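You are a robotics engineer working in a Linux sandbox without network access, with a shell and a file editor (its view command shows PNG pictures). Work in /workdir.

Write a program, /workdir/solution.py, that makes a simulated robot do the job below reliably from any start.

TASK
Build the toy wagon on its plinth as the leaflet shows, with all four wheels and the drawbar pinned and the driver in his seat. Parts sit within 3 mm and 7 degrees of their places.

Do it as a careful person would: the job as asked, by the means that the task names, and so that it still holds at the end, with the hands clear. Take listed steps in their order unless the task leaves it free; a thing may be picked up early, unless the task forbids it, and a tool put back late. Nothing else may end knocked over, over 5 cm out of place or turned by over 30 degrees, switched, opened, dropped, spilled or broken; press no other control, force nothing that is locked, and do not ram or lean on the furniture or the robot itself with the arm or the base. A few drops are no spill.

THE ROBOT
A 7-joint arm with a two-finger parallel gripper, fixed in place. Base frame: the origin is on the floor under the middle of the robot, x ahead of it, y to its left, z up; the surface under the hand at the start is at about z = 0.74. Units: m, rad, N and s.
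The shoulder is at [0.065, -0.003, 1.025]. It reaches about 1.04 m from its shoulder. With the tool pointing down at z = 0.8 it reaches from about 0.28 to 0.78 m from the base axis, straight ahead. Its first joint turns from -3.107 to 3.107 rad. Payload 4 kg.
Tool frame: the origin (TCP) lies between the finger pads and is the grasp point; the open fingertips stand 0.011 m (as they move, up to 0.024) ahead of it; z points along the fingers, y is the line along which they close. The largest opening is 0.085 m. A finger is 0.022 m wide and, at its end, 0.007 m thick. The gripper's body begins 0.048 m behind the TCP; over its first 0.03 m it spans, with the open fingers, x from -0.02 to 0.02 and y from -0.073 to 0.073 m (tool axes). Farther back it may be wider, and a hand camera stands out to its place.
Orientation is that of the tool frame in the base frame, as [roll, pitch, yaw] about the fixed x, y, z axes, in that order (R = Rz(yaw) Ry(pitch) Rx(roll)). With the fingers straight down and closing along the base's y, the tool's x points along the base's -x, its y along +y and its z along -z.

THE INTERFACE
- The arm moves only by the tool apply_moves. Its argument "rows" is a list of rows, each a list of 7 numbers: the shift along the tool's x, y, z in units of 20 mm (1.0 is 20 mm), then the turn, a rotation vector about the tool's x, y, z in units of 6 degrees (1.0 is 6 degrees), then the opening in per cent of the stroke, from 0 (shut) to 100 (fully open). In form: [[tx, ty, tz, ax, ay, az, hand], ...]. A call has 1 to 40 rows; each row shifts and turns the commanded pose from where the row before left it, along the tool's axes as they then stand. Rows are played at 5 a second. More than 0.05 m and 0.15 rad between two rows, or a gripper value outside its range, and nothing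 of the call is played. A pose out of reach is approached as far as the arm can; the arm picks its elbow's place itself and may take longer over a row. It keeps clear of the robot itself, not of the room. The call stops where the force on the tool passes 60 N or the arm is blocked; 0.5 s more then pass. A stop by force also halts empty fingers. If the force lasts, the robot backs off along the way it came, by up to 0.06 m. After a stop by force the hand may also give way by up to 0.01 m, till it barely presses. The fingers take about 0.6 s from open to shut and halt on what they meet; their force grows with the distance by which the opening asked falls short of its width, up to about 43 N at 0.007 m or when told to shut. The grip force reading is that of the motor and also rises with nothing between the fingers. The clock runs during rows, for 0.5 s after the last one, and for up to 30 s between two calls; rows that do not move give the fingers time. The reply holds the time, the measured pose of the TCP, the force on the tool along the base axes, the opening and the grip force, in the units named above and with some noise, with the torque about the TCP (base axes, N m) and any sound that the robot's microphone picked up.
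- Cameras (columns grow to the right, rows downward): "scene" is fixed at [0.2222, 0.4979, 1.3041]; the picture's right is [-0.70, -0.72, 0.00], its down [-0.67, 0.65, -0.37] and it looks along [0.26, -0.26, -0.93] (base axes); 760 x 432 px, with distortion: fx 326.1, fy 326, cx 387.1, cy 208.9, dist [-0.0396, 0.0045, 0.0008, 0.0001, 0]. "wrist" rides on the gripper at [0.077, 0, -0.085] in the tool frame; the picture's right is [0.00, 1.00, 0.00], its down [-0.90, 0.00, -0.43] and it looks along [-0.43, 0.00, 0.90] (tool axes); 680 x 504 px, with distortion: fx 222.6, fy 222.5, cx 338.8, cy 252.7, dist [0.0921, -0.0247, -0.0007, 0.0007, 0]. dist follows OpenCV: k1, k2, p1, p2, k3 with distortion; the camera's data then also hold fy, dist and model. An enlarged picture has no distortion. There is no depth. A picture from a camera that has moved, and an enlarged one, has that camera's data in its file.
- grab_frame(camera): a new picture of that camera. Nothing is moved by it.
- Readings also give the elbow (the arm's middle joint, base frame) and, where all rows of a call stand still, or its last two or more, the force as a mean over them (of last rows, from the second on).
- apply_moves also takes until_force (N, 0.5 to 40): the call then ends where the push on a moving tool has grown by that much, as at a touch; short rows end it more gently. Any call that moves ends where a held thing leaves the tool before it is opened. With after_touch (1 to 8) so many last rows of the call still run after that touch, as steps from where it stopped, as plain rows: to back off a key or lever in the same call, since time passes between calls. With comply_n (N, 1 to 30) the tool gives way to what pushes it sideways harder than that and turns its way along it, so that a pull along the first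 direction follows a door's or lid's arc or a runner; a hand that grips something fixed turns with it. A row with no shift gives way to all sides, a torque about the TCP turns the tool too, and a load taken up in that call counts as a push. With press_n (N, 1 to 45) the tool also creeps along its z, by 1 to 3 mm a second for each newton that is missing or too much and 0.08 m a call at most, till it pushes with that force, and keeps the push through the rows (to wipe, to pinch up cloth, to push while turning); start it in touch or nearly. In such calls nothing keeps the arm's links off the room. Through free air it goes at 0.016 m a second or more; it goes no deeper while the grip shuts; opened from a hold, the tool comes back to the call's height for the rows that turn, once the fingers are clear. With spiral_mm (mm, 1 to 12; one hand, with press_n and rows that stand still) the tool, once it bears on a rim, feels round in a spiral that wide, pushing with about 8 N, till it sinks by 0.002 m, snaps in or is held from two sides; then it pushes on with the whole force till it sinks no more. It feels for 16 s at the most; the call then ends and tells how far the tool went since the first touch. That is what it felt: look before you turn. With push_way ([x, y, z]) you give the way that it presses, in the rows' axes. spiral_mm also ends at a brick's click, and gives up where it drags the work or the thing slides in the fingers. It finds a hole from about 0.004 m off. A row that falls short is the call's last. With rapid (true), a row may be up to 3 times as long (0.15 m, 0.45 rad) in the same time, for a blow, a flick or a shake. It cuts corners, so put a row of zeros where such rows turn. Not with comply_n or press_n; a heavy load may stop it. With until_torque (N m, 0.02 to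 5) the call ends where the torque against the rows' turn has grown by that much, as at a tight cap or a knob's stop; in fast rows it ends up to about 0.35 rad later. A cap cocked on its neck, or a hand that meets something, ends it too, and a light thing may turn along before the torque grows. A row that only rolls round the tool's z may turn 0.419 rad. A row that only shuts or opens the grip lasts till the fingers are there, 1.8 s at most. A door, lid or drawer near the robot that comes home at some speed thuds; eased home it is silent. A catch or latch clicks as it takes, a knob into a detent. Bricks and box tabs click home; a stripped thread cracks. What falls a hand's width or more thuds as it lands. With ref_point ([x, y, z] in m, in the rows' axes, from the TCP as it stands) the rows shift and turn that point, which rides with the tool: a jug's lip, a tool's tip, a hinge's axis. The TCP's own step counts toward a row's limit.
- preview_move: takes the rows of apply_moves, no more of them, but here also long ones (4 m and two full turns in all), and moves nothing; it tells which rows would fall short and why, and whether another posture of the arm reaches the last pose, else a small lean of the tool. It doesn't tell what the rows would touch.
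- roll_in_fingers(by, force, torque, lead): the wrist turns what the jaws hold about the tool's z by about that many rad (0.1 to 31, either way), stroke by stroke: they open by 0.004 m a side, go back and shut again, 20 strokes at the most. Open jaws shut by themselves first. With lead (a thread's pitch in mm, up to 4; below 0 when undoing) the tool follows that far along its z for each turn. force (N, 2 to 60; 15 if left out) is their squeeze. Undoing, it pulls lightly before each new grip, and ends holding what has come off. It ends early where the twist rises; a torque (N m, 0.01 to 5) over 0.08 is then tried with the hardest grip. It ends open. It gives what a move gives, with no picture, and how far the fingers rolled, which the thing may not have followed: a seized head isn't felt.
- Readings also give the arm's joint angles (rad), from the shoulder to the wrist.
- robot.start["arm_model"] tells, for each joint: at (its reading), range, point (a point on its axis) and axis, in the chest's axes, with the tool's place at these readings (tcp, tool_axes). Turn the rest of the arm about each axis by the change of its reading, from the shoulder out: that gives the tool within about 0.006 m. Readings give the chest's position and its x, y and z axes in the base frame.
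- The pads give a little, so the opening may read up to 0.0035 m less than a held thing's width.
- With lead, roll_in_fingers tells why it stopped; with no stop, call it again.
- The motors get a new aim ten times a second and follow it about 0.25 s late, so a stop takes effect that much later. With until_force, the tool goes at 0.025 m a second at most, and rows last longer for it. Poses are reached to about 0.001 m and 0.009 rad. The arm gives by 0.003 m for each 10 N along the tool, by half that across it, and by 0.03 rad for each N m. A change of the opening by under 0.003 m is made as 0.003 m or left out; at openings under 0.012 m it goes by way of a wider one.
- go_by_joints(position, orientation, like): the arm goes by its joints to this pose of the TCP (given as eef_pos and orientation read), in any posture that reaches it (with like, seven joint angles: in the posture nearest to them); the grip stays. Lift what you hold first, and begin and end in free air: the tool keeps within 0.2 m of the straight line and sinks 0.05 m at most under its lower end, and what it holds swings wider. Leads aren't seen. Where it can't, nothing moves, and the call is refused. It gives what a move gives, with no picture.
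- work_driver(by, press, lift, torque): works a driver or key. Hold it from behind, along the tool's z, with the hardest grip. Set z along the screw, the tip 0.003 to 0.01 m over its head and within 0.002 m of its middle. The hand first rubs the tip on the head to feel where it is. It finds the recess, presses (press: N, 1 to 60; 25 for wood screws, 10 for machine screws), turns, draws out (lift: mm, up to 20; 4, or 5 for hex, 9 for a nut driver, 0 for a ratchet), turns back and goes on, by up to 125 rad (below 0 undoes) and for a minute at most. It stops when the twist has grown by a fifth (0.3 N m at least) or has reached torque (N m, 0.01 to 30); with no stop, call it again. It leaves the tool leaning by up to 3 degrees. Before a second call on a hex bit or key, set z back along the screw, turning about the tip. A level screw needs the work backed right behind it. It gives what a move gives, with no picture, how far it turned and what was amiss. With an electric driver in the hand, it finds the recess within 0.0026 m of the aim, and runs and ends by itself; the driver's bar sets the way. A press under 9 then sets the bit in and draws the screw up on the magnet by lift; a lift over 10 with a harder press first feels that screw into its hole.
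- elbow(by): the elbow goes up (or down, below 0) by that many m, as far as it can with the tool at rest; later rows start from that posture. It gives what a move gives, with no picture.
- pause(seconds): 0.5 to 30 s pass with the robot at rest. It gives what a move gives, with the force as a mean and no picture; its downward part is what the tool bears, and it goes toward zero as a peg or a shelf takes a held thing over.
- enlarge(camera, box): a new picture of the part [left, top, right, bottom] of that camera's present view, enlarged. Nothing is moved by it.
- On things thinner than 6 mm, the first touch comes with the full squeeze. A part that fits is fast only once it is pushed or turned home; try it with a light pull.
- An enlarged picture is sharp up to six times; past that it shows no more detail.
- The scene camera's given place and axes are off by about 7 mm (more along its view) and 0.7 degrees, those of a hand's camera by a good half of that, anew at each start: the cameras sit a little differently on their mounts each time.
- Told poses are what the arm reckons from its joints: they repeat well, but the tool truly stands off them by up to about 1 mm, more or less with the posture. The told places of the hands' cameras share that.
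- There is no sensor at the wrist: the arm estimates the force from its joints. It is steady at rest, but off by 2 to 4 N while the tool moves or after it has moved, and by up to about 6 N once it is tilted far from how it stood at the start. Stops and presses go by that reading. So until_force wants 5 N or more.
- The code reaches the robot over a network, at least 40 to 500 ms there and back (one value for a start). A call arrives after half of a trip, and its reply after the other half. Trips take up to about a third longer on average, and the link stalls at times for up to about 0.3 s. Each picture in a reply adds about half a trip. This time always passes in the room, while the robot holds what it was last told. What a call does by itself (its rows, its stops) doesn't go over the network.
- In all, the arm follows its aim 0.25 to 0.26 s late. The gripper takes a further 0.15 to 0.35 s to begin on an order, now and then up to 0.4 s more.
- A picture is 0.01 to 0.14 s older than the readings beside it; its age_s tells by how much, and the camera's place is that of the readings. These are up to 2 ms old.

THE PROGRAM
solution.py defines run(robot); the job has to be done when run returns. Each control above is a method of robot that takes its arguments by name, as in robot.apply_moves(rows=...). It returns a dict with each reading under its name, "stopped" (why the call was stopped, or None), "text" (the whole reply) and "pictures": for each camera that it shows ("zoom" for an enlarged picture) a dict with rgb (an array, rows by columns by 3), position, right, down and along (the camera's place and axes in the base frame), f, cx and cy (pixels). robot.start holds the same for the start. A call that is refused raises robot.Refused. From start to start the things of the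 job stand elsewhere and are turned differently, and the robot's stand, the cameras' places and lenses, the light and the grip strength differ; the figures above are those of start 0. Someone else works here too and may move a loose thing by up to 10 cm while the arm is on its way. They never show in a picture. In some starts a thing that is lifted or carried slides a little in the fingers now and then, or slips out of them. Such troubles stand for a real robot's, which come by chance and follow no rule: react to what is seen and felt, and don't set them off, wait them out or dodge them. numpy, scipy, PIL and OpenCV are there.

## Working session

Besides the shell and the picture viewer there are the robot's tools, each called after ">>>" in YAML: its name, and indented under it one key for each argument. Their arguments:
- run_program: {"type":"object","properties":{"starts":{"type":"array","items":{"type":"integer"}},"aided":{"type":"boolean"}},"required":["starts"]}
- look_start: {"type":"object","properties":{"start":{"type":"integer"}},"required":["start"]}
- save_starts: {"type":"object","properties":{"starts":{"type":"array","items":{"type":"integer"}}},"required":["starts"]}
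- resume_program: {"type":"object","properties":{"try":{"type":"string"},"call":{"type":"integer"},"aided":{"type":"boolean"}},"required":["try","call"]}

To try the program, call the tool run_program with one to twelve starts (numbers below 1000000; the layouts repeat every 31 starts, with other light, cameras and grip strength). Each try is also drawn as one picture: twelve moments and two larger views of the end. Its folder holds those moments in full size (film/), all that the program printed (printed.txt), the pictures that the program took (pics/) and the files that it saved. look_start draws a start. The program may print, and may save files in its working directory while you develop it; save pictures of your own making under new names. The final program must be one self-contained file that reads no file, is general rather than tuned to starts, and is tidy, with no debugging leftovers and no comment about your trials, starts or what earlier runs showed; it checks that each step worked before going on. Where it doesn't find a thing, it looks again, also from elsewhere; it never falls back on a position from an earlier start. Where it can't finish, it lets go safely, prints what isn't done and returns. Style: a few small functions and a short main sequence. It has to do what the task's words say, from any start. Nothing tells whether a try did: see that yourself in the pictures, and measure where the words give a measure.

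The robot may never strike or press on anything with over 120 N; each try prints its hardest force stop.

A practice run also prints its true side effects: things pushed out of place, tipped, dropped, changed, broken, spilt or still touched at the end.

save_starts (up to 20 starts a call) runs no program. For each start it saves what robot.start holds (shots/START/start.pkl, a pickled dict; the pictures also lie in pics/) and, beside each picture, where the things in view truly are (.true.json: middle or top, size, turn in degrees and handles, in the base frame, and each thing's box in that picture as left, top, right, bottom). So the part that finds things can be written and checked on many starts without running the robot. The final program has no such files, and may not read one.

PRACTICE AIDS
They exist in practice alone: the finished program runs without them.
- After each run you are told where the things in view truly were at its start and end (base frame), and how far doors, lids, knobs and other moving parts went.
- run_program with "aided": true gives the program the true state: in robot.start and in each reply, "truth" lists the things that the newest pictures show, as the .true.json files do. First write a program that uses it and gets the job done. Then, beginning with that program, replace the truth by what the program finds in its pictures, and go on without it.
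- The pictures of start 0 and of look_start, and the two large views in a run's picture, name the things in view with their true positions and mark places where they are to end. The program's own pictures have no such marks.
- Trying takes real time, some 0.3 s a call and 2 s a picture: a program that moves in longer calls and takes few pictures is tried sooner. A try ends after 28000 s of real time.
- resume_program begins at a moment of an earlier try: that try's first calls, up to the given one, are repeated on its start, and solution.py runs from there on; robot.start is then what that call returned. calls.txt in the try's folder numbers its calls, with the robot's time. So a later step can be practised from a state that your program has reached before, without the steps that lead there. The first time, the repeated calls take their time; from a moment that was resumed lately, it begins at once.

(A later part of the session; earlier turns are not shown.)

View /workdir/tmp/a.png

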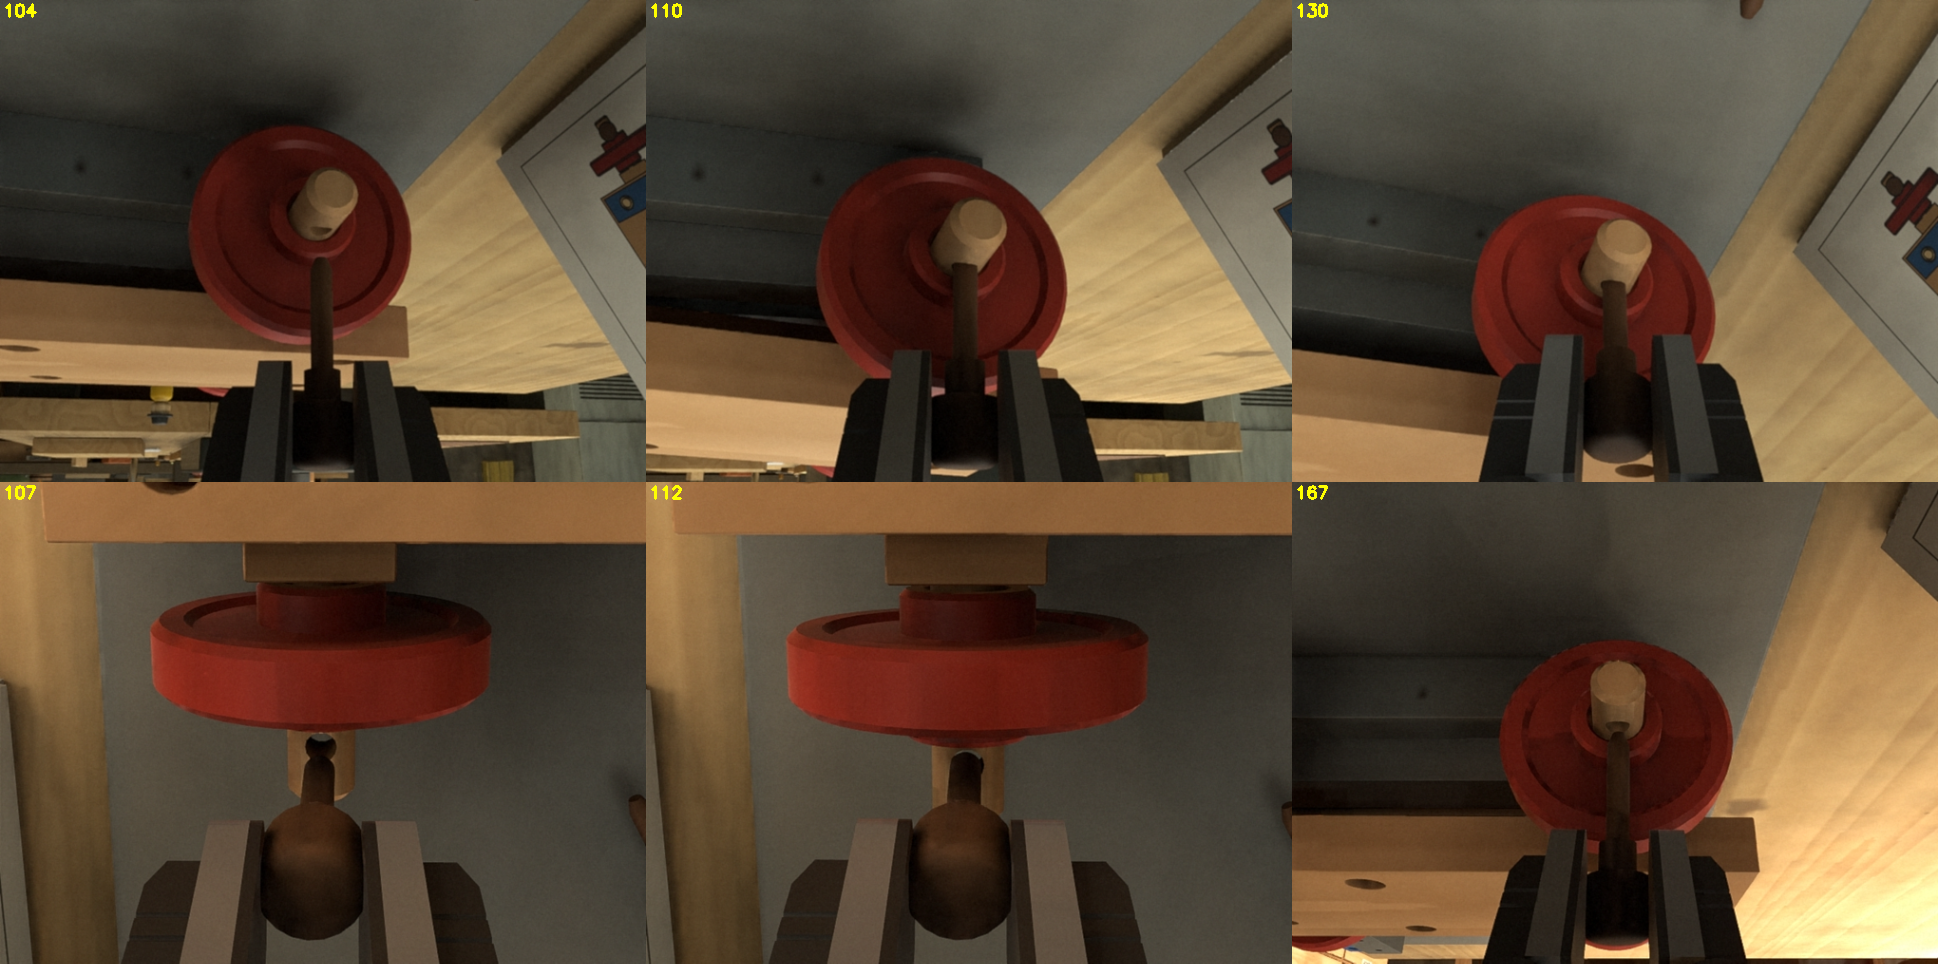

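```bash
cd /workdir && wc -l src/* && cat build.sh
```

```text
# notes (mm; chassis frame: origin deck centre, x=u away from robot, y=v left, z absolute)
leaflet: 1 chassis 2 wheels 3 4 pins 4 drawbar 5 its pin 6 stakes 7 rails 8 seat (back toward rails) 9 driver
deck +-100 x +-40, z799..815; holes (-88,0) (-52,+-18) (-8,+-28) (82,+-28); axles u=+-62 z=787 d12 end 88 pin hole 77.5; blocks +-12 x +-48 z775..799
stands (-50|40,+-195) 64x32x12; stake block 76x76x20 at(-18,322.5); pin blocks u=-130 top 780 holes v=265,305,345,-265,-305; seat block (-160,-152)
mat u-230..115 v+-440 top 752; table 740, edge u=-250; leaflet foot u=137, v 80..430
truth lists max 16 things. pins creep on mat. someone moves parts (seat tipped after move)
  101 src/10_geometry.py
  162 src/20_shapes.py
  176 src/25_kit.py
  213 src/30_vision.py
  130 src/40_arm.py
   50 src/45_wagon.py
  215 src/50_bench.py
  132 src/60_plan.py
  293 src/70_work.py
   35 src/dev_log.py
   15 src/dev_push.py
   19 src/dev_survey.py
 1541 total
#!/bin/bash
# build.sh [dev files...]
cd /workdir
python3 - "$@" <<'P'
import glob,sys
body='\n\n'.join(open(f).read() for f in sorted(glob.glob('src/[0-9]*.py')))
open('lib.py','w').write(body)
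open('solution.py','w').write('\n\n'.join([body]+[open(f).read() for f in sys.argv[1:]]))
P
python3 -c "import solution"
```

```bash
cd /workdir && cat src/70_work.py src/dev_log.py
```

```text
# ---------------------------------------------------------------- handling

TOUCH = 8.0  # N
HOVER = 7.0  # how far before a slot a part is looked at


class Builder:
    """Finds, takes and puts in parts."""

    def __init__(self, arm):
        self.arm, self.bench = arm, Bench()
        self.held, self.grasp, self.width = None, None, None

    def in_hand(self):
        self.held.pose = self.arm.tool @ self.grasp
        return self.held

    def balls(self):
        """What moves with the tool."""
        if self.held is None:
            return np.vstack([hand_balls(round(self.arm.opening)), finger_shape(round(self.arm.asked)).balls])
        own = self.held.shape.balls
        return np.vstack([hand_balls(self.width), np.c_[moved(self.grasp, own[:, :3]), own[:, 3]]])

    def crossing(self, end):
        """The lowest way from above the tool to above a pose that clears everything."""
        arm, things = self.arm, self.bench.others() + self.bench.floors
        for rise in (0, 12, 25, 40, 60, 80, 105, 135, 170, 210):
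            height = max(arm.tool[2, 3], end[2, 3]) + rise
            first, last = (shifted(pose, Z * (height - pose[2, 3])) for pose in (arm.tool, end))
            path = [first, *arm.swing(first, last)]
            dense = [pose for leg in zip(path, path[1:]) for pose in line(*leg, step=12, turn=0.05)]
            if clearance(self.balls(), dense, things).min() >= 11:
                break
        return path

    def travel(self, end, careful=0.0):
        """Goes up, across and down to a pose; the last part of the way down is felt."""
        arm, above = self.arm, shifted(end, careful * Z)
        for attempt in range(3):
            path = self.crossing(above)
            if attempt == 2:
                arm.move(path[0])
                arm.unwind(path[-1])
                path = path[-1:]
            arm.follow(line(arm.tool, path[0]) + path + path[-1:] + line(path[-1], above, 30) + [above])
            self.check_grip()
            if arm.is_at(above):
                break
        else:
            raise Setback("the arm does not get where it should")
        if careful and not arm.move(end, 5, until_force=1.5 * TOUCH):
            arm.move(above)
            raise Setback("something is in the way")

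    def check_grip(self):
        if self.held is not None and self.arm.opening < 2.5:
            name, self.held = self.held.kind.name, None
            raise Setback(f"the {name} has slipped out of the fingers")

    def survey(self, wide=False):
        """Looks over the whole jig, or the bench around it, then closely at what is in doubt."""
        arm, bench, views = self.arm, self.bench, []
        arm.asked = STROKE
        for y in np.array([315, 105, -105, -315]) * np.copysign(1 + wide / 5, arm.tool[1, 3]):
            self.travel(upright(0, (-150 + 50 * wide, y, 215 + 40 * wide)) @ frame(turn=Y * 15 * DEG))
            views.append(arm.look(np.array(list(product((-265, 215 + 180 * wide), (y - 200, y + 200), [BOARD])))))
        bench.parts = [part for part in bench.parts if bench.slot_of(part)]
        for slot in bench.holders:
            bench.examine(slot, views)
        looked = [(0, 0, 999)]
        for doubt in bench.discover(views):
            if any(kind.colour == doubt.kind.colour for kind in bench.missing()) and len(looked) < 6:
                if norm(doubt.middle - looked).min() > 35:
                    looked.append(doubt.middle)
                    self.inspect(doubt)

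    def stereo(self, thing):
        """Two close views of a thing, from where least of it is hidden."""
        arm, others, options = self.arm, self.bench.others(thing), []
        outward = unit(np.cross(thing.middle - arm.shoulder, Z))
        near = [other for other in others if other.distance([thing.middle]) < 90]
        points = thing.corners[thing.corners[:, 2] >= thing.middle[2]]
        arm.asked = STROKE
        for spin, lean, distance in product(range(0, 360, 30), (0, 18, 36), (105, 150)):
            aimed = frame(thing.middle, outward * lean * DEG) @ upright(spin * DEG)
            pair = np.array([aimed @ frame((-30, side, -distance)) for side in (-60, 60)])
            cost = arm.strain(pair).sum() + abs(arm.roll(aimed) - arm.joints[6]) + distance / 40
            for eye in (pair @ arm.mount)[:, :3, 3]:
                cost += 25 * np.mean(np.any([other.hides(points, eye, -0.5) for other in near], axis=0))
            options.append((cost + 12 - clearance(self.balls(), pair, others).min(), pair))
        views = []
        for pose in sorted(min(options, key=lambda option: option[0])[1], key=lambda p: norm((p - arm.tool)[:3, 3])):
            self.travel(pose)
            views.append(arm.look(np.vstack([thing.corners, thing.middle + ring(8) * 62]), 12))
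        return views

    def inspect(self, part):
        """Looks closely at where a loose part is thought to be. Gives the part of its kind that lies there, if any."""
        bench, views = self.bench, self.stereo(part)
        bench.parts = [other for other in bench.parts if other is not part]
        bench.track(views)
        known = list(bench.parts)
        bench.discover(views)
        for new in bench.parts:
            new.is_close |= new not in known and norm(new.middle - part.middle) < 25

    def verify(self, slot):
        """Looks at a slot from here and, if no part shows seated in it, from two better places."""
        expected = self.bench.part_in(slot) or Part(slot.kind, slot.pose)
        self.bench.examine(slot, [self.arm.look(np.vstack([expected.corners, expected.middle + ring(8) * 45]))])
        if not self.bench.is_filled(slot):
            self.bench.parts += [expected] * (self.bench.part_in(slot) is None)
            self.bench.examine(slot, self.stereo(self.bench.part_in(slot)))

    def sight_source(self, station, tool):
        """From just before the grip, sees that the part is still there. Gives the tool's pose, set right."""
        bench, part, before = self.bench, station.part, station.part.pose
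        views = [self.arm.look(np.vstack([part.corners, tool[:3, 3] + ring(8) * 50]))]
        bench.track(views)
        if station.slot:
            bench.examine(station.slot, views)
            part = bench.part_in(station.slot)
        count = len(bench.parts)
        bench.discover(views)
        if part not in bench.parts or len(bench.parts) > count:
            raise Setback(f"things have moved at the {station.kind.name}")
        return part, part.kind.aligned(part.pose, before) @ inv(before) @ tool

    def take(self, station, grip):
        arm, width, tool = self.arm, station.kind.widths[grip], station.tool(grip)
        arm.asked = max(width + PLAY, 45)
        self.travel(tool @ frame(Z * -55))
        part, tool = self.sight_source(station, tool)
        arm.set_fingers(width + PLAY)
        path = line(arm.tool, tool @ frame(Z * -45), 5) + line(tool @ frame(Z * -45), tool @ frame(Z * -8), 5)
        if not (arm.follow(path, until_force=TOUCH) and arm.move(tool, 1.5, until_force=TOUCH)):
            if DEBUG: print('   touched', (inv(tool) @ arm.tool)[:3, 3].round(1), arm.force)
            if norm((arm.tool - tool)[:3, 3]) > 3:
                arm.move(arm.tool @ frame(Z * -40))
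                raise Setback(f"the fingers meet something on their way to the {part.kind.name}")
            arm.move(shifted(arm.tool, Z))
        arm.set_fingers(0)
        if DEBUG: print('   shut', round(arm.opening, 1), 'of', width, (inv(tool) @ arm.tool)[:3, 3].round(1), arm.force.round(1))
        if not -4.5 < arm.opening - width < 2:
            arm.set_fingers(width + PLAY)
            arm.move(arm.tool @ frame(Z * -40))
            raise Setback(f"the fingers have missed the {part.kind.name}")
        self.bench.parts.remove(part)
        self.held, self.width = part, width
        self.grasp = frame(moved(inv(arm.tool), tool[:3, 3]) * (1, 0, 1)) @ inv(tool) @ part.pose
        free = shifted(arm.tool, station.out)
        if not arm.follow(line(arm.tool, free, 5) + line(free, shifted(free, 10 * Z), 5), until_force=25):
            self.check_grip()
            raise Setback(f"the {part.kind.name} does not come free")

    def sight_held(self, slot=None):
        """Measures how the part sits in the fingers and, in the same picture, where the slot is."""
        arm, bench, part = self.arm, self.bench, self.in_hand()
        views = [arm.look(np.vstack([part.corners, (slot.pose[:3, 3] if slot else part.middle) + ring(8) * 42]))]
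        pads, fits = arm.tool @ frame(Z * (fingertip(self.width) - 6)), []
        for turn, along, aside in product((0, 14, -14, 30, -30, 50, -50), (0, 7, -7), (0, 7, -7)):
            guess = Thing(part.shape, pads @ frame((aside, 0, along), Y * turn * DEG) @ inv(pads) @ part.pose)
            fits.append(fit(guess, views, (1.5, 0.5, 1.5, 1.5, 6, 1.5), bench.others(), 4, pads))
            if fits[-1][1] > (0.6 if len(fits) == 1 else 0.75):
                break
        pose, score = max(fits, key=lambda entry: entry[1])
        if DEBUG: d = inv(pads) @ pose @ inv(part.pose) @ pads; print('   in hand', d[:3, 3].round(1), (turn_of(d) / DEG).round(1), round(score, 2), len(fits))
        if score < SURE:
            raise Setback(f"the {part.kind.name} does not show well in the fingers")
        self.grasp = inv(arm.tool) @ pose
        if slot:
            bench.refit(slot.host, views, self.in_hand())

    def aim(self, slot, out):
        """The tool's pose that has the part in line with the slot, so far out of its seat."""
        return shifted(slot.kind.aligned(slot.pose, self.in_hand().pose), slot.way * out) @ inv(self.grasp)

    def line_up(self, slot):
        """Brings the part before the slot's mouth, looking again after every large correction."""
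        for _ in range(4):
            self.sight_held(slot)
            seated, hover = self.aim(slot, slot.drop), self.aim(slot, slot.depth + HOVER)
            if clearance(hand_balls(self.width), seated, self.bench.others() + self.bench.floors[1:])[0] < -2:
                raise Setback(f"the {slot.kind.name} has slid too far in the fingers")
            if norm((hover - self.arm.tool)[:3, 3]) < 3 and angle_between(hover, self.arm.tool) < 3 * DEG:
                break
            self.arm.move(hover, 5, until_force=1.5 * TOUCH)
        for gap in (4.5, 2):
            self.arm.move(self.aim(slot, slot.depth + gap), 1.5, until_force=TOUCH)

    def push_in(self, slot, force):
        """Pushes along the slot until the part sits or is held up. Gives how far it is still short."""
        self.arm.move(self.aim(slot, slot.drop or -0.8), 1.5, until_force=force)
        self.check_grip()
        if DEBUG: print('   pushed', np.round(np.array(slot.offset(self.in_hand())) / (1, 1, DEG), 1), 'of', slot.depth, self.arm.force.round(1))
        return slot.offset(self.in_hand())[0] - slot.drop

    def put_in(self, slot, tool):
        self.travel(shifted(tool, slot.way * (slot.depth + HOVER - slot.drop)), careful=20)
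        for attempt in range(4):
            self.line_up(slot)
            short = self.push_in(slot, TOUCH)
            if 1.5 < short < slot.depth - slot.drop - 4:
                short = self.push_in(slot, 2 * TOUCH)
            if short < 1.5:
                return
            self.arm.move(self.aim(slot, slot.depth + HOVER), 5, until_force=25)
        raise Setback(f"the {slot.kind.name} does not go in")

    def lay_down(self, tool):
        self.travel(shifted(tool, 12 * Z), careful=15)
        self.arm.move(shifted(tool, -0.5 * Z), 1.2, until_force=0.8 * TOUCH)

    def let_go(self):
        arm, part = self.arm, self.in_hand()
        self.held, part.is_close = None, False
        self.bench.parts.append(part)
        arm.set_fingers(self.width + PLAY)
        arm.move(arm.tool @ frame(Z * -20), 5, until_force=20)
        arm.asked = max(self.width + PLAY, 45)
        arm.move(arm.tool @ frame(Z * -35), 12)

    def transfer(self, start, grip, end):
        """Takes a part from one station to another. A grip that fails is less likely to be chosen again."""
        try:
            self.take(start, grip)
            if end.slot:
                self.put_in(end.slot, end.tool(grip))
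            else:
                self.lay_down(end.tool(grip))
        except Setback:
            start.kind.costs[grip] += 1.5
            raise
        self.let_go()
        if end.slot:
            self.verify(end.slot)

    def set_down(self):
        """Lowers what the hand holds onto a free spot, however it hangs, and lets go."""
        turned = shifted(self.arm.tool, -self.arm.tool[:3, 3])
        balls = self.balls()
        foot = (moved(turned, balls[:, :3])[:, 2] - balls[:, 3]).min()
        spot = next(free_spots(self.bench, None)) - np.r_[moved(turned @ self.grasp, self.held.shape.middle)[:2], foot]
        self.travel(shifted(turned, spot + 35 * Z))
        self.arm.move(shifted(turned, spot - 3 * Z), 2, until_force=0.8 * TOUCH)
        self.let_go()

    def advance(self, slot):
        """Does the next thing that filling the slot takes: clearing its way, looking closely or moving a part."""
        arm, bench = self.arm, self.bench
        spares = [part for part in bench.parts if part.kind is slot.kind and bench.slot_of(part) not in bench.places]
        in_the_way = [part for part in bench.parts if bench.is_loose(part) and blocks(part, slot)]
        spares = [part for part in bench.parts if slot.holds(part)] or [p for p in in_the_way if p in spares] or spares
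        in_the_way = [part for part in in_the_way if part not in spares]
        plan = plan_aside(arm, bench, in_the_way[0]) if in_the_way else plan_for(arm, bench, spares, slot)
        if plan and plan[2].slot:
            start, grip, end = plan
            hand = hand_balls(start.kind.widths[grip] + PLAY), [end.tool(grip), shifted(end.tool(grip), end.out)]
            for part in filter(bench.is_loose, bench.others(start.part)):
                if clearance(*hand, [part], 3).min() < 3:
                    plan = plan_aside(arm, bench, part)
        if plan is None:
            raise Setback(f"no grip is found that brings a {slot.kind.name} to its place")
        if bench.is_loose(plan[0].part) and not plan[0].part.is_close:
            self.inspect(plan[0].part)
        else:
            self.transfer(*plan)


def run(robot):
    arm = Arm(robot)
    measure_wagon(arm)
    builder = Builder(arm)
    bench, setbacks, stale = builder.bench, 0, True
    for _ in range(90):
        try:
            if builder.held:
                builder.set_down()
            if stale or bench.missing() or len(bench.parts) > len(bench.places):
                builder.survey()
            stale = False
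            slot = next((slot for slot in bench.places if not bench.is_filled(slot)), None)
            if slot is None:
                break
            if DEBUG: print('STEP', bench.places.index(slot), slot.kind.name)
            builder.advance(slot)
        except Setback as setback:
            print("Setback:", setback)
            setbacks, stale = setbacks + 1, True
            if setbacks > 5:
                break
    print("not done:", [slot.kind.name for slot in bench.places if not bench.is_filled(slot)])
import pickle, time, builtins, traceback
_run = run
def run(robot):
    S = dict(n=0, b=None, last=None); log = open('log.txt', 'w'); states = []; t0 = time.time(); brief = []
    def pr(*a):
        line = ' '.join(str(x) for x in a)
        log.write(f"{S['n']:4d} {line}\n"); log.flush()
        if not line.startswith((' ', 'STEP')): brief.append(f"{S['n']}:{line}")
    globals()['print'] = pr
    np.set_printoptions(suppress=True, precision=2, linewidth=200)
    class Spy:
        def __getattr__(self, k):
            f = getattr(robot, k)
            if k in ('start', 'Refused'): return f
            def call(**kw):
                r = f(**kw); S['n'] += 1; S['last'] = r
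                if r.get('stopped'): pr('      stopped:', str(r['stopped'])[:110])
                if k == 'enlarge' and S['b']:
                    b = S['b']; a = b.arm
                    states.append(dict(n=S['n'], origin=a.origin, mount=a.mount, err=a.mount_error, white=a.white, opening=a.opening, joints=a.joints,
                        parts=[(KINDS.index(p.kind), p.pose) for p in b.bench.parts], fix=[f.pose for f in b.bench.fixtures],
                        held=b.held and (KINDS.index(b.held.kind), b.grasp, b.width), truth=r.get('truth'), pos=np.array(r['pictures']['zoom']['position'])))
                return r
            return call
    init = Builder.__init__
    def spy_init(self, *a):
        init(self, *a); S['b'] = self
    Builder.__init__ = spy_init
    try:
        _run(Spy())
    except Exception:
        pr('CRASH', traceback.format_exc()[-700:])
    start = {k: v for k, v in robot.start.items()}
    pickle.dump(dict(states=states, start=start), open('states.pkl', 'wb'))
    builtins.print(' | '.join(brief)[-1500:], f'| {len(states)} pics {time.time()-t0:.0f}s cpu {time.process_time():.0f}s')
```

```bash
cd /workdir && cat src/10_geometry.py src/20_shapes.py src/25_kit.py
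```

```text
"""Builds the toy wagon on its plinth, in the order of the leaflet.

Every part is found by fitting its shape to pictures of the hand camera. A planner picks a grip that suits both
where the part lies and where it goes, by way of a holder or a free spot on the mat if it has to. Each part is
measured again in the fingers, put in under a force guard and looked at afterwards.

Lengths are in mm, angles in rad unless named otherwise, and poses are 4 x 4 matrices in the base frame.
"""
from functools import lru_cache
from itertools import product

import cv2
import numpy as np
from scipy.linalg import block_diag
from scipy.spatial import cKDTree
from scipy.spatial.transform import Rotation

X, Y, Z = np.eye(3)
DEG = np.pi / 180
DEBUG = True


class Setback(Exception):
    """A step did not work; it may when it is tried afresh."""


# ---------------------------------------------------------------- geometry

def frame(at=(0, 0, 0), turn=(0, 0, 0)):
    pose = np.eye(4)
    pose[:3, :3] = cv2.Rodrigues(np.array(turn, float))[0]
    pose[:3, 3] = at
    return pose


def axes_frame(y, z, at=(0, 0, 0)):
    pose = frame(at)
    pose[:3, :3] = np.column_stack([np.cross(y, z), y, z])
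    return pose


def inv(pose):
    return np.linalg.inv(pose)


def moved(pose, points):
    return np.asarray(points) @ pose[:3, :3].T + pose[:3, 3]


def shifted(poses, by):
    poses = poses.copy()
    poses[..., :3, 3] += by
    return poses


def norm(vectors):
    return np.linalg.norm(vectors, axis=-1)


def unit(vectors):
    return vectors / np.maximum(norm(vectors), 1e-9)[..., None]


def dot(a, b):
    return np.sum(a * b, axis=-1)


def turn_of(pose):
    return Rotation.from_matrix(pose[:3, :3]).as_rotvec()


def angle_between(one, other):
    return np.arccos(np.clip((np.sum(one[:3, :3] * other[:3, :3]) - 1) / 2, -1, 1))


def turn_between(a, b):
    """The shortest turn that takes direction a to direction b."""
    axis = np.cross(a, b)
    return unit(axis if norm(axis) > 1e-8 else np.cross(a, (0.1, 0.9, 0.3))) * np.arctan2(norm(axis), a @ b)


def heading(vector):
    return np.arctan2(vector[..., 1], vector[..., 0])


def line(start, end, step=45.0, turn=0.14):
    """Poses in even steps from start (left out) to end."""
    shift, spin = end[:3, 3] - start[:3, 3], turn_of(inv(start) @ end)
    count = int(np.ceil(max(norm(shift) / step, norm(spin) / turn, 1)))
    return [shifted(start @ frame(turn=spin * k / count), shift * k / count) for k in range(1, count + 1)]


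def ring(count):
    angles = (np.arange(count) + 0.5) * 2 * np.pi / count
    return np.column_stack([np.cos(angles), np.sin(angles), np.zeros(count)])


def middles(length, step):
    """Where the pieces of a length, cut into steps, have their middles, from -1 to 1."""
    count = max(1, int(np.ceil(length / step)))
    return (np.arange(count) + 0.5) * 2 / count - 1
# ---------------------------------------------------------------- shapes

GREY, WOOD, BROWN, RED, BLUE, YELLOW = range(6)
OUTLINE, CREASE, RIM = range(3)
CORNERS = np.array(list(product((-1, 1), repeat=3)))


class Shape:
    """A rigid body: solids that hide and hinder, balls that fill it, hulls to draw it and edge samples to fit it."""

    def __init__(self, step=1.5):
        self.step = step
        self.solids, self.hulls = [], []
        self.balls, self.corners = np.zeros((0, 4)), np.zeros((0, 3))
        self.edges = np.zeros((0, 14))  # point, tangent, the normals of both faces, colour, sort of edge

    def add_edges(self, points, tangents, one, other, colour, sort):
        columns = np.broadcast_arrays(points, tangents, one, other)
        self.edges = np.vstack([self.edges, np.hstack([*columns, np.tile([colour, sort], (len(points), 1))])])

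    def add_solid(self, pose, half, is_round, corners, colour):
        self.solids.append((pose, half, is_round))
        self.hulls.append((corners, colour))
        self.corners = np.vstack([self.corners, corners])
        radius = half.min()
        room = (half - radius) * ((0.7, 0.7, 1) if is_round else 1)
        grid = [np.linspace(-r, r, min(int(np.ceil(1.3 * r / radius)) + 1, 16)) for r in room]
        inner = [[*moved(pose, centre), radius] for centre in product(*grid)]
        outer = [[*corner, 0] for corner in corners[::2 if is_round else 1]]
        self.balls = np.vstack([self.balls, inner, outer])

    def box(self, xs, ys, zs, colour=GREY, at=np.eye(4)):
        low, high = np.sort([xs, ys, zs]).T
        half, pose = (high - low) / 2, at @ frame((high + low) / 2)
        self.add_solid(pose, half, False, moved(pose, CORNERS * half), colour)
        for k, i, j in product(range(3), (-1, 1), (-1, 1)):
            along, one, other = np.roll(pose[:3, :3].T, -k, axis=0) * [[1], [i], [j]]
            a, b, c = np.roll(half, -k)
            points = pose[:3, 3] + one * b + other * c + np.outer(middles(2 * a, self.step) * a, along)
            self.add_edges(points, along, one, other, colour, CREASE)
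        return self

    def turned(self, profile, colour=GREY, at=np.eye(4)):
        """A body of revolution about z; the profile lists (height, radius) from the bottom up."""
        profile = np.array([(profile[0][0], 0), *profile, (profile[-1][0], 0)], float)
        slopes, turn = unit(np.diff(profile, axis=0)), at[:3, :3].T
        for (height, radius), before, after in zip(profile[1:], slopes, slopes[1:]):
            if before[1] * after[0] > before[0] * after[1]:
                out = ring(max(12, int(2 * np.pi * radius / self.step)))
                faces = [(out * rise - Z * flare) @ turn for rise, flare in (before, after)]
                self.add_edges(moved(at, out * radius + Z * height), np.cross(Z, out) @ turn, *faces, colour, OUTLINE)
        for (z0, r0), (z1, r1), (rise, flare) in zip(profile, profile[1:], slopes):
            if z1 > z0:
                corners = moved(at, np.vstack([ring(16) * r0 + Z * z0, ring(16) * r1 + Z * z1]))
                half = np.array([min(r0, r1), min(r0, r1), (z1 - z0) / 2])
                self.add_solid(at @ frame(Z * (z0 + z1) / 2), half, True, corners, colour)
                faces, out = ring(60), unit(ring(60) + np.roll(ring(60), 1, axis=0))
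                faces = (faces * rise - Z * flare) @ turn
                for share in (middles(z1 - z0, self.step) + 1) / 2:
                    points = moved(at, out * (r0 + (r1 - r0) * share) + Z * (z0 + (z1 - z0) * share))
                    self.add_edges(points, (Z * rise + out * flare) @ turn, faces, np.roll(faces, 1, axis=0),
                                   colour, OUTLINE)
        return self

    def hole(self, centre, radius, colour=GREY, facing=Z):
        out = moved(frame(turn=turn_between(Z, facing)), ring(20))
        self.add_edges(centre + out * radius, np.cross(facing, out), facing, -out, colour, RIM)
        return self

    @property
    def middle(self):
        return (self.corners.min(axis=0) + self.corners.max(axis=0)) / 2


class Thing:
    """A shape at a pose."""

    def __init__(self, shape, pose):
        self.shape, self.pose = shape, pose

    @property
    def middle(self):
        return moved(self.pose, self.shape.middle)

    @property
    def corners(self):
        return moved(self.pose, self.shape.corners)

    def distance(self, points):
        """How far the points are from the surface, below 0 inside."""
        nearest = np.full(len(points), np.inf)
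        for pose, half, is_round in self.shape.solids:
            over = np.abs(moved(inv(self.pose @ pose), points))
            over = np.column_stack([norm(over[:, :2]), over[:, 2]]) - half[1:] if is_round else over - half
            nearest = np.minimum(nearest, norm(np.maximum(over, 0)) + np.minimum(over.max(axis=1), 0))
        return nearest

    def hides(self, points, eye, grown):
        """Which of the points the thing, grown by a margin, hides from the eye."""
        hidden = np.zeros(len(points), bool)
        for pose, half, is_round in self.shape.solids:
            back, half = inv(self.pose @ pose), half + grown
            start = moved(back, points)
            way = moved(back, eye) - start + 1e-9
            enter, leave = np.sort([(-half - start) / way, (half - start) / way], axis=0)
            if is_round:
                a, b = dot(way[:, :2], way[:, :2]), dot(way[:, :2], start[:, :2])
                root = np.sqrt(np.maximum(b * b - a * (dot(start[:, :2], start[:, :2]) - half[0] ** 2), 0))
                enter[:, :2], leave[:, :2] = ((-b - root) / a)[:, None], ((-b + root) / a)[:, None]
            hidden |= np.maximum(enter.max(axis=1), 0) < np.minimum(leave.min(axis=1), 1)
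        return hidden


def clearance(balls, poses, things, enough=12.0):
    """For each pose of a body of balls, its gap to the nearest of the things, up to enough."""
    poses = np.asarray(poses).reshape(-1, 4, 4)
    points = (balls[:, :3] @ poses[:, :3, :3].transpose(0, 2, 1) + poses[:, None, :3, 3]).reshape(-1, 3)
    radii = np.tile(balls[:, 3], len(poses))
    gaps, feet, low_enough = np.full(len(poses), float(enough)), points[:, 2] - radii, np.arange(len(points))
    for thing in sorted(things, key=lambda thing: -thing.corners[:, 2].max()):
        low, high = thing.corners.min(axis=0) - enough, thing.corners.max(axis=0) + enough
        near = low_enough = low_enough[feet[low_enough] < high[2]]
        for k in (1, 0):
            near = near[np.abs(points[near, k] - (low[k] + high[k]) / 2) - radii[near] < (high[k] - low[k]) / 2]
        if len(near):
            np.minimum.at(gaps, near // len(balls), thing.distance(points[near]) - radii[near])
    return gaps


# ---------------------------------------------------------------- the hand

STROKE = 85.0
PAD_HALF_WIDTH = 11.0
PLAY = 9.0  # by how much the fingers stand wider than a part as they come and go


def fingertip(opening):
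    """How far the fingertips stand ahead of the tool's origin; they swing on links."""
    return np.sqrt(57.15 ** 2 - (opening / 2 - 5.7) ** 2) - 32.9


@lru_cache(None)
def finger_shape(opening):
    shape, tip, pad = Shape(step=100), fingertip(opening), opening / 2
    for side in (frame(), frame(turn=Z * np.pi)):
        shape.box((-PAD_HALF_WIDTH, PAD_HALF_WIDTH), (pad, pad + 7), (tip - 38, tip), at=side)
        shape.box((-8, 8), (pad + 3, pad + 14), (tip - 40, tip - 7), at=side)
        shape.box((-15, 15), (pad + 2, pad + 32), (tip - 58, tip - 37), at=side)
        for width, start, end in ((20, (13, -84), (pad + 8, tip - 38)), (15, (57, -82), (pad + 27, tip - 48))):
            start, end = np.r_[0, start], np.r_[0, end]
            link = side @ frame(start, turn_between(Z, unit(end - start)))
            shape.box((-width, width), (-7, 10), (-6, norm(end - start)), at=link)
    return shape.box((-21, 21), (-42, 42), (-90, -48))


@lru_cache(None)
def hand_balls(opening):
    """The fingers with the gripper's body, the wrist and the cameras on both sides."""
    body = Shape(step=100).turned([(-150, 44), (-76, 44)]).turned([(-360, 52), (-150, 52)])
    body.box((-95, -40), (-50, 50), (-205, -140))
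    body.box((-25, 25), (-25, 25), (-30, 4), at=frame((77, 0, -85), Y * -25.5 * DEG))
    return np.vstack([finger_shape(opening).balls, body.balls + (0, 0, 0, 5)])
# ---------------------------------------------------------------- the kit

# The wagon's frame has its origin in the middle of the deck's top, x toward the tail and z up.
BENCH_HEIGHT = 740.0
BOARD, BENCH, AXLE = -63.0, -75.0, -28.0
BOARD_X, BOARD_Y = (-230, 115), (-440, 440)
AXLE_ENDS = list(product((62, -62), (1, -1)))
HITCH_HOLE = (-88, 0)
SEAT_HOLES = [(-52, 18), (-52, -18)]
STAKE_HOLES = list(product((82, -8), (28, -28)))
DECK_HOLES = np.array([HITCH_HOLE, *SEAT_HOLES, *STAKE_HOLES], float)


def chassis_shape():
    shape = Shape(step=2.5).box((-100, 100), (-40, 40), (-16, 0), WOOD).box((-100, -74), (-20, 20), (-35, -16), WOOD)
    for (x, y), radius in zip(DECK_HOLES, (2.8, 4.3, 4.3, 5.3, 5.3, 5.3, 5.3)):
        shape.hole((x, y, 0), radius, WOOD)
    for x in (-62, 62):
        shape.box((x - 12, x + 12), (-48, 48), (-40, -16), WOOD)
    for x, side in AXLE_ENDS:
        shape.turned([(47, 6), (86.5, 6), (88, 4.5)], WOOD, frame((x, 0, AXLE), X * -side * np.pi / 2))
        out = ring(20)
        rim = out * 2.65 + np.outer(np.sqrt(36 - (2.65 * out[:, 0]) ** 2), Z) + (x, side * 77.5, AXLE)
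        shape.add_edges(rim, unit(np.roll(rim, 1, axis=0) - np.roll(rim, -1, axis=0)), Z, -out, WOOD, RIM)
    return shape


def block_shape(half_x, half_y, height, holes=(), radius=0):
    shape = Shape(step=2.5).box((-half_x, half_x), (-half_y, half_y), (-height, 0))
    for x, y in holes:
        shape.hole((x, y, 0), radius)
    return shape


class Kind:
    """A sort of part: its shape, the turns that leave it the same, the ways it can lie and the ways to grip it."""

    def __init__(self, name, count, colour, shape, ups, odd_ups=(), flips=(), is_round=False):
        self.name, self.count, self.colour, self.shape, self.is_round = name, count, colour, shape, is_round
        self.flips = np.array([frame(), *(frame(turn=axis * np.pi) for axis in flips)])
        spins = [frame(turn=Z * angle * DEG) for angle in range(0, 360, 15 if is_round else 360)]
        self.same = np.array([flip @ spin for flip in self.flips for spin in spins])
        self.ups, self.steady = unit(np.array([*ups, *odd_ups], float)), len(ups)
        self.grips, self.widths, self.costs = np.zeros((0, 4, 4)), np.zeros(0), np.zeros(0)

    def grip(self, points, width, closing, toward, reach, leans, cost=0.0):
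        """Adds grips about the points. The tool leans off toward by the leans (degrees, either way) about the
        closing line, and the foremost corner of the pads gets by reach beyond the point."""
        for point, lean, flip in product(points, sorted({*leans, *(-np.array(leans))}), (1, -1)):
            sin, cos = abs(np.sin(lean * DEG)), np.cos(lean * DEG)
            tool = axes_frame(closing * flip, moved(frame(turn=closing * lean * DEG), toward), point)
            inset = min(PAD_HALF_WIDTH, reach / 2 / max(sin, 1e-6))
            aside = (PAD_HALF_WIDTH - inset) * np.sign(tool[:3, 0] @ toward)
            tool = tool @ frame((-aside, 0, (reach - inset * sin) / cos - fingertip(width)))
            self.grips = np.append(self.grips, [tool], axis=0)
            self.widths, self.costs = np.append(self.widths, width), np.append(self.costs, cost)
        return self

    def lying(self, up, yaw, at):
        """Its pose when it rests with that direction up and its middle over a point of a level surface."""
        pose = frame(turn=Z * yaw) @ frame(turn=turn_between(up, Z))
        middle = moved(pose, self.shape.middle)
        return shifted(pose, at - np.r_[middle[:2], moved(pose, self.shape.corners)[:, 2].min()])

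    def aligned(self, target, pose):
        """Of the poses that are as good as the target, the one that is turned least from pose."""
        options = target @ self.flips
        if self.is_round:
            options = [frame(target[:3, 3], turn_between(pose[:3, 2], option[:3, 2])) @ shifted(pose, -pose[:3, 3])
                       for option in options]
        return min(options, key=lambda option: angle_between(option, pose))


def pin_kind():
    shape = Shape(1.0).turned([(0, 1.3), (3, 2.5), (26, 2.5), (26, 4), (33, 4), (33, 6.5), (34, 7), (43.5, 7),
                               (45, 6.2), (46, 4.2)], BROWN)
    kind = Kind("linchpin", 5, BROWN, shape, [X], [Z, -Z, (1, 0, 0.145), (1, 0, -0.4), (1, 0, -1)], is_round=True)
    kind.grip([(0, 0, 38.5)], 14, Y, -X, 5.5, (0, 15, 30, 38, 45, 52, 60))
    kind.grip([(0, 0, 32), (0, 0, 45)], 14, Y, -X, 5.5, (0,), 1)
    kind.grip([(x, 0, 38.5) for x in (-4, 4)], 14, Y, -Z, 5.5, (0, 8))
    kind.grip([(0, y, 23) for y in (-6, 0, 6)], 46, Z, -X, 5.5, (0, 20), 8)
    kind.grip([(0, 0, 38.5)], 14, Y, -Z, 5.5, (0, 16, 24))
    kind.grip([(0, 0, 13)], 5, Y, -X, 5.0, (0, 20, 45), 4)
    return kind.grip([(0, 0, 12)], 5, Y, Z, 8.0, (0, 20), 4)


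def wheel_kind():
    shape = Shape(2.0).turned([(-12, 10), (-11, 11), (-6, 11), (-6, 27.5), (-4.5, 29), (4.5, 29), (6, 27.5), (6, 11),
                               (11, 11), (12, 10)], RED)
    kind = Kind("wheel", 4, RED, shape, [Z], [X, (0.33, 0, 0.94)], [X], is_round=True)
    kind.grip([(0, 0, 0)], 58, Y, -X, 12.0, (0, 8, 16))
    return kind.grip([(0, 0, 0)], 58, Y, -Z, 9.0, (0, 20, 35, 45, 55), 1)


def stake_kind():
    shape = Shape().turned([(0, 3.5), (1.5, 5), (11, 5), (11, 7.5), (18, 7.5), (19.5, 6.3), (24, 7.5), (44, 7.5),
                            (48.5, 6.3), (50, 7.5), (56, 7.5), (56, 5), (66.5, 5), (68, 3.5)], WOOD)
    kind = Kind("stake", 4, WOOD, shape, [X], is_round=True)
    kind.grip([(0, 0, 46)], 15, Y, -Z, 12.0, (0, 10, 20, 30))
    return kind.grip([(0, 0, 36)], 15, Y, -X, 6.0, (0, 20, 35, 45, 55), 1)


def driver_kind():
    shape = Shape().turned([(0, 8.5), (1.5, 10), (27, 10), (30, 8), (32, 5.5)], YELLOW)
    shape.turned([(32, 5.5), (33.5, 7.6), (36, 9), (40, 9), (44, 7.5)], WOOD)
    shape.turned([(44, 12), (46, 12), (46, 8), (52, 7.1), (53, 6)], GREY)
    kind = Kind("driver", 1, YELLOW, shape, [Z, (1, 0, 0.047)], is_round=True)
    kind.grip([(0, 0, 45)], 24, Y, -Z, 9.0, (0, 10, 20, 30), 1)
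    return kind.grip([(0, 0, 20)], 20, Y, -X, 7.0, (0, 20, 35, 45))


def rail_kind():
    shape = Shape(2.5).box((-61, 61), (-10, 10), (-5.5, 5.5), BLUE)
    for x, side in product((-45, 45), (1, -1)):
        shape.hole((x, 0, 5.5 * side), 5.5, BLUE, Z * side)
    kind = Kind("side rail", 2, BLUE, shape, [Z], [Y], [X, Y, Z])
    for x, cost in ((0, 0), (22, 1.5), (48, 5)):
        kind.grip([(x, 0, 0)], 20, Y, -Z, 4.0, (0, 10, 20, 30, 40), cost)
    return kind


def drawbar_kind():
    shape = Shape(2.0).box((-80, 10.6), (-8, 8), (-5, 5), BLUE).box((10.6, 14), (-6.9, 6.9), (-3.6, 3.6), BLUE)
    shape.box((-92, -80), (-24, 24), (-5, 5), BLUE).hole(Z * 5, 3.3, BLUE).hole(Z * -5, 3.3, BLUE, -Z)
    kind = Kind("drawbar", 1, BLUE, shape, [Z], flips=[X])
    kind.grip([(-50, 0, 0)], 16, Y, -Z, 3.5, (0, 10, 20, 30, 40))
    kind.grip([(-86, 0, 0)], 48, Y, -Z, 3.5, (0, 15, 30), 4)
    return kind.grip([(-5, 0, 0)], 16, Y, -Z, 3.5, (0, 15, 30, 40), 4)


def seat_kind():
    shape = Shape().box((-15, 15), (-28, 28), (0, 18), BLUE).box((11.5, 15), (-28, 28), (18, 32), BLUE)
    shape.hole(Z * 18, 10.9, BLUE)
    for y in (-18, 18):
        shape.turned([(-10, 2.8), (-8.8, 4), (0, 4)], WOOD, frame(Y * y))
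    kind = Kind("seat", 1, BLUE, shape, [-X], [Z, (-0.63, 0, 0.77), (0.63, 0, 0.77), X, (0.47, 0, -0.88), Y, -Y])
    kind.grip([(0, 0, 9)], 56, Y, -Z, 6.5, (0, 10, 20, 30, 40))
    for toward in (X, -X, Z):
        kind.grip([(0, 0, 9)], 56, Y, toward, 7.0, (0, 20, 40), 2)
    return kind


CHASSIS = chassis_shape()
PIN, WHEEL, STAKE, DRIVER = pin_kind(), wheel_kind(), stake_kind(), driver_kind()
RAIL, DRAWBAR, SEAT = rail_kind(), drawbar_kind(), seat_kind()
KINDS = (WHEEL, STAKE, RAIL, DRAWBAR, SEAT, DRIVER, PIN)


class Part(Thing):
    def __init__(self, kind, pose):
        super().__init__(kind.shape, pose)
        self.kind, self.score, self.is_close = kind, 1.0, False


class Slot:
    """Where a part sits in a host. out is the shift that just frees it; it may be let go by drop short of its seat."""

    def __init__(self, kind, host, local, out, drop=0.0):
        self.kind, self.host, self.local, self.drop = kind, host, local, drop
        self.way, self.depth = unit(out), norm(out)

    @property
    def pose(self):
        return self.host.pose @ self.local

    def offset(self, part):
        """How far a part is out along the slot, how far aside of it, and by how much it is turned."""
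        shift = part.pose[:3, 3] - self.pose[:3, 3]
        turn = angle_between(self.kind.aligned(self.pose, part.pose), part.pose)
        return shift @ self.way, norm(np.cross(shift, self.way)), turn

    def holds(self, part):
        if part.kind is not self.kind or norm(part.pose[:3, 3] - self.pose[:3, 3]) > self.depth + 4:
            return False
        out, aside, turn = self.offset(part)
        return -5 < out < self.depth and aside < 4 and turn < 15 * DEG
```

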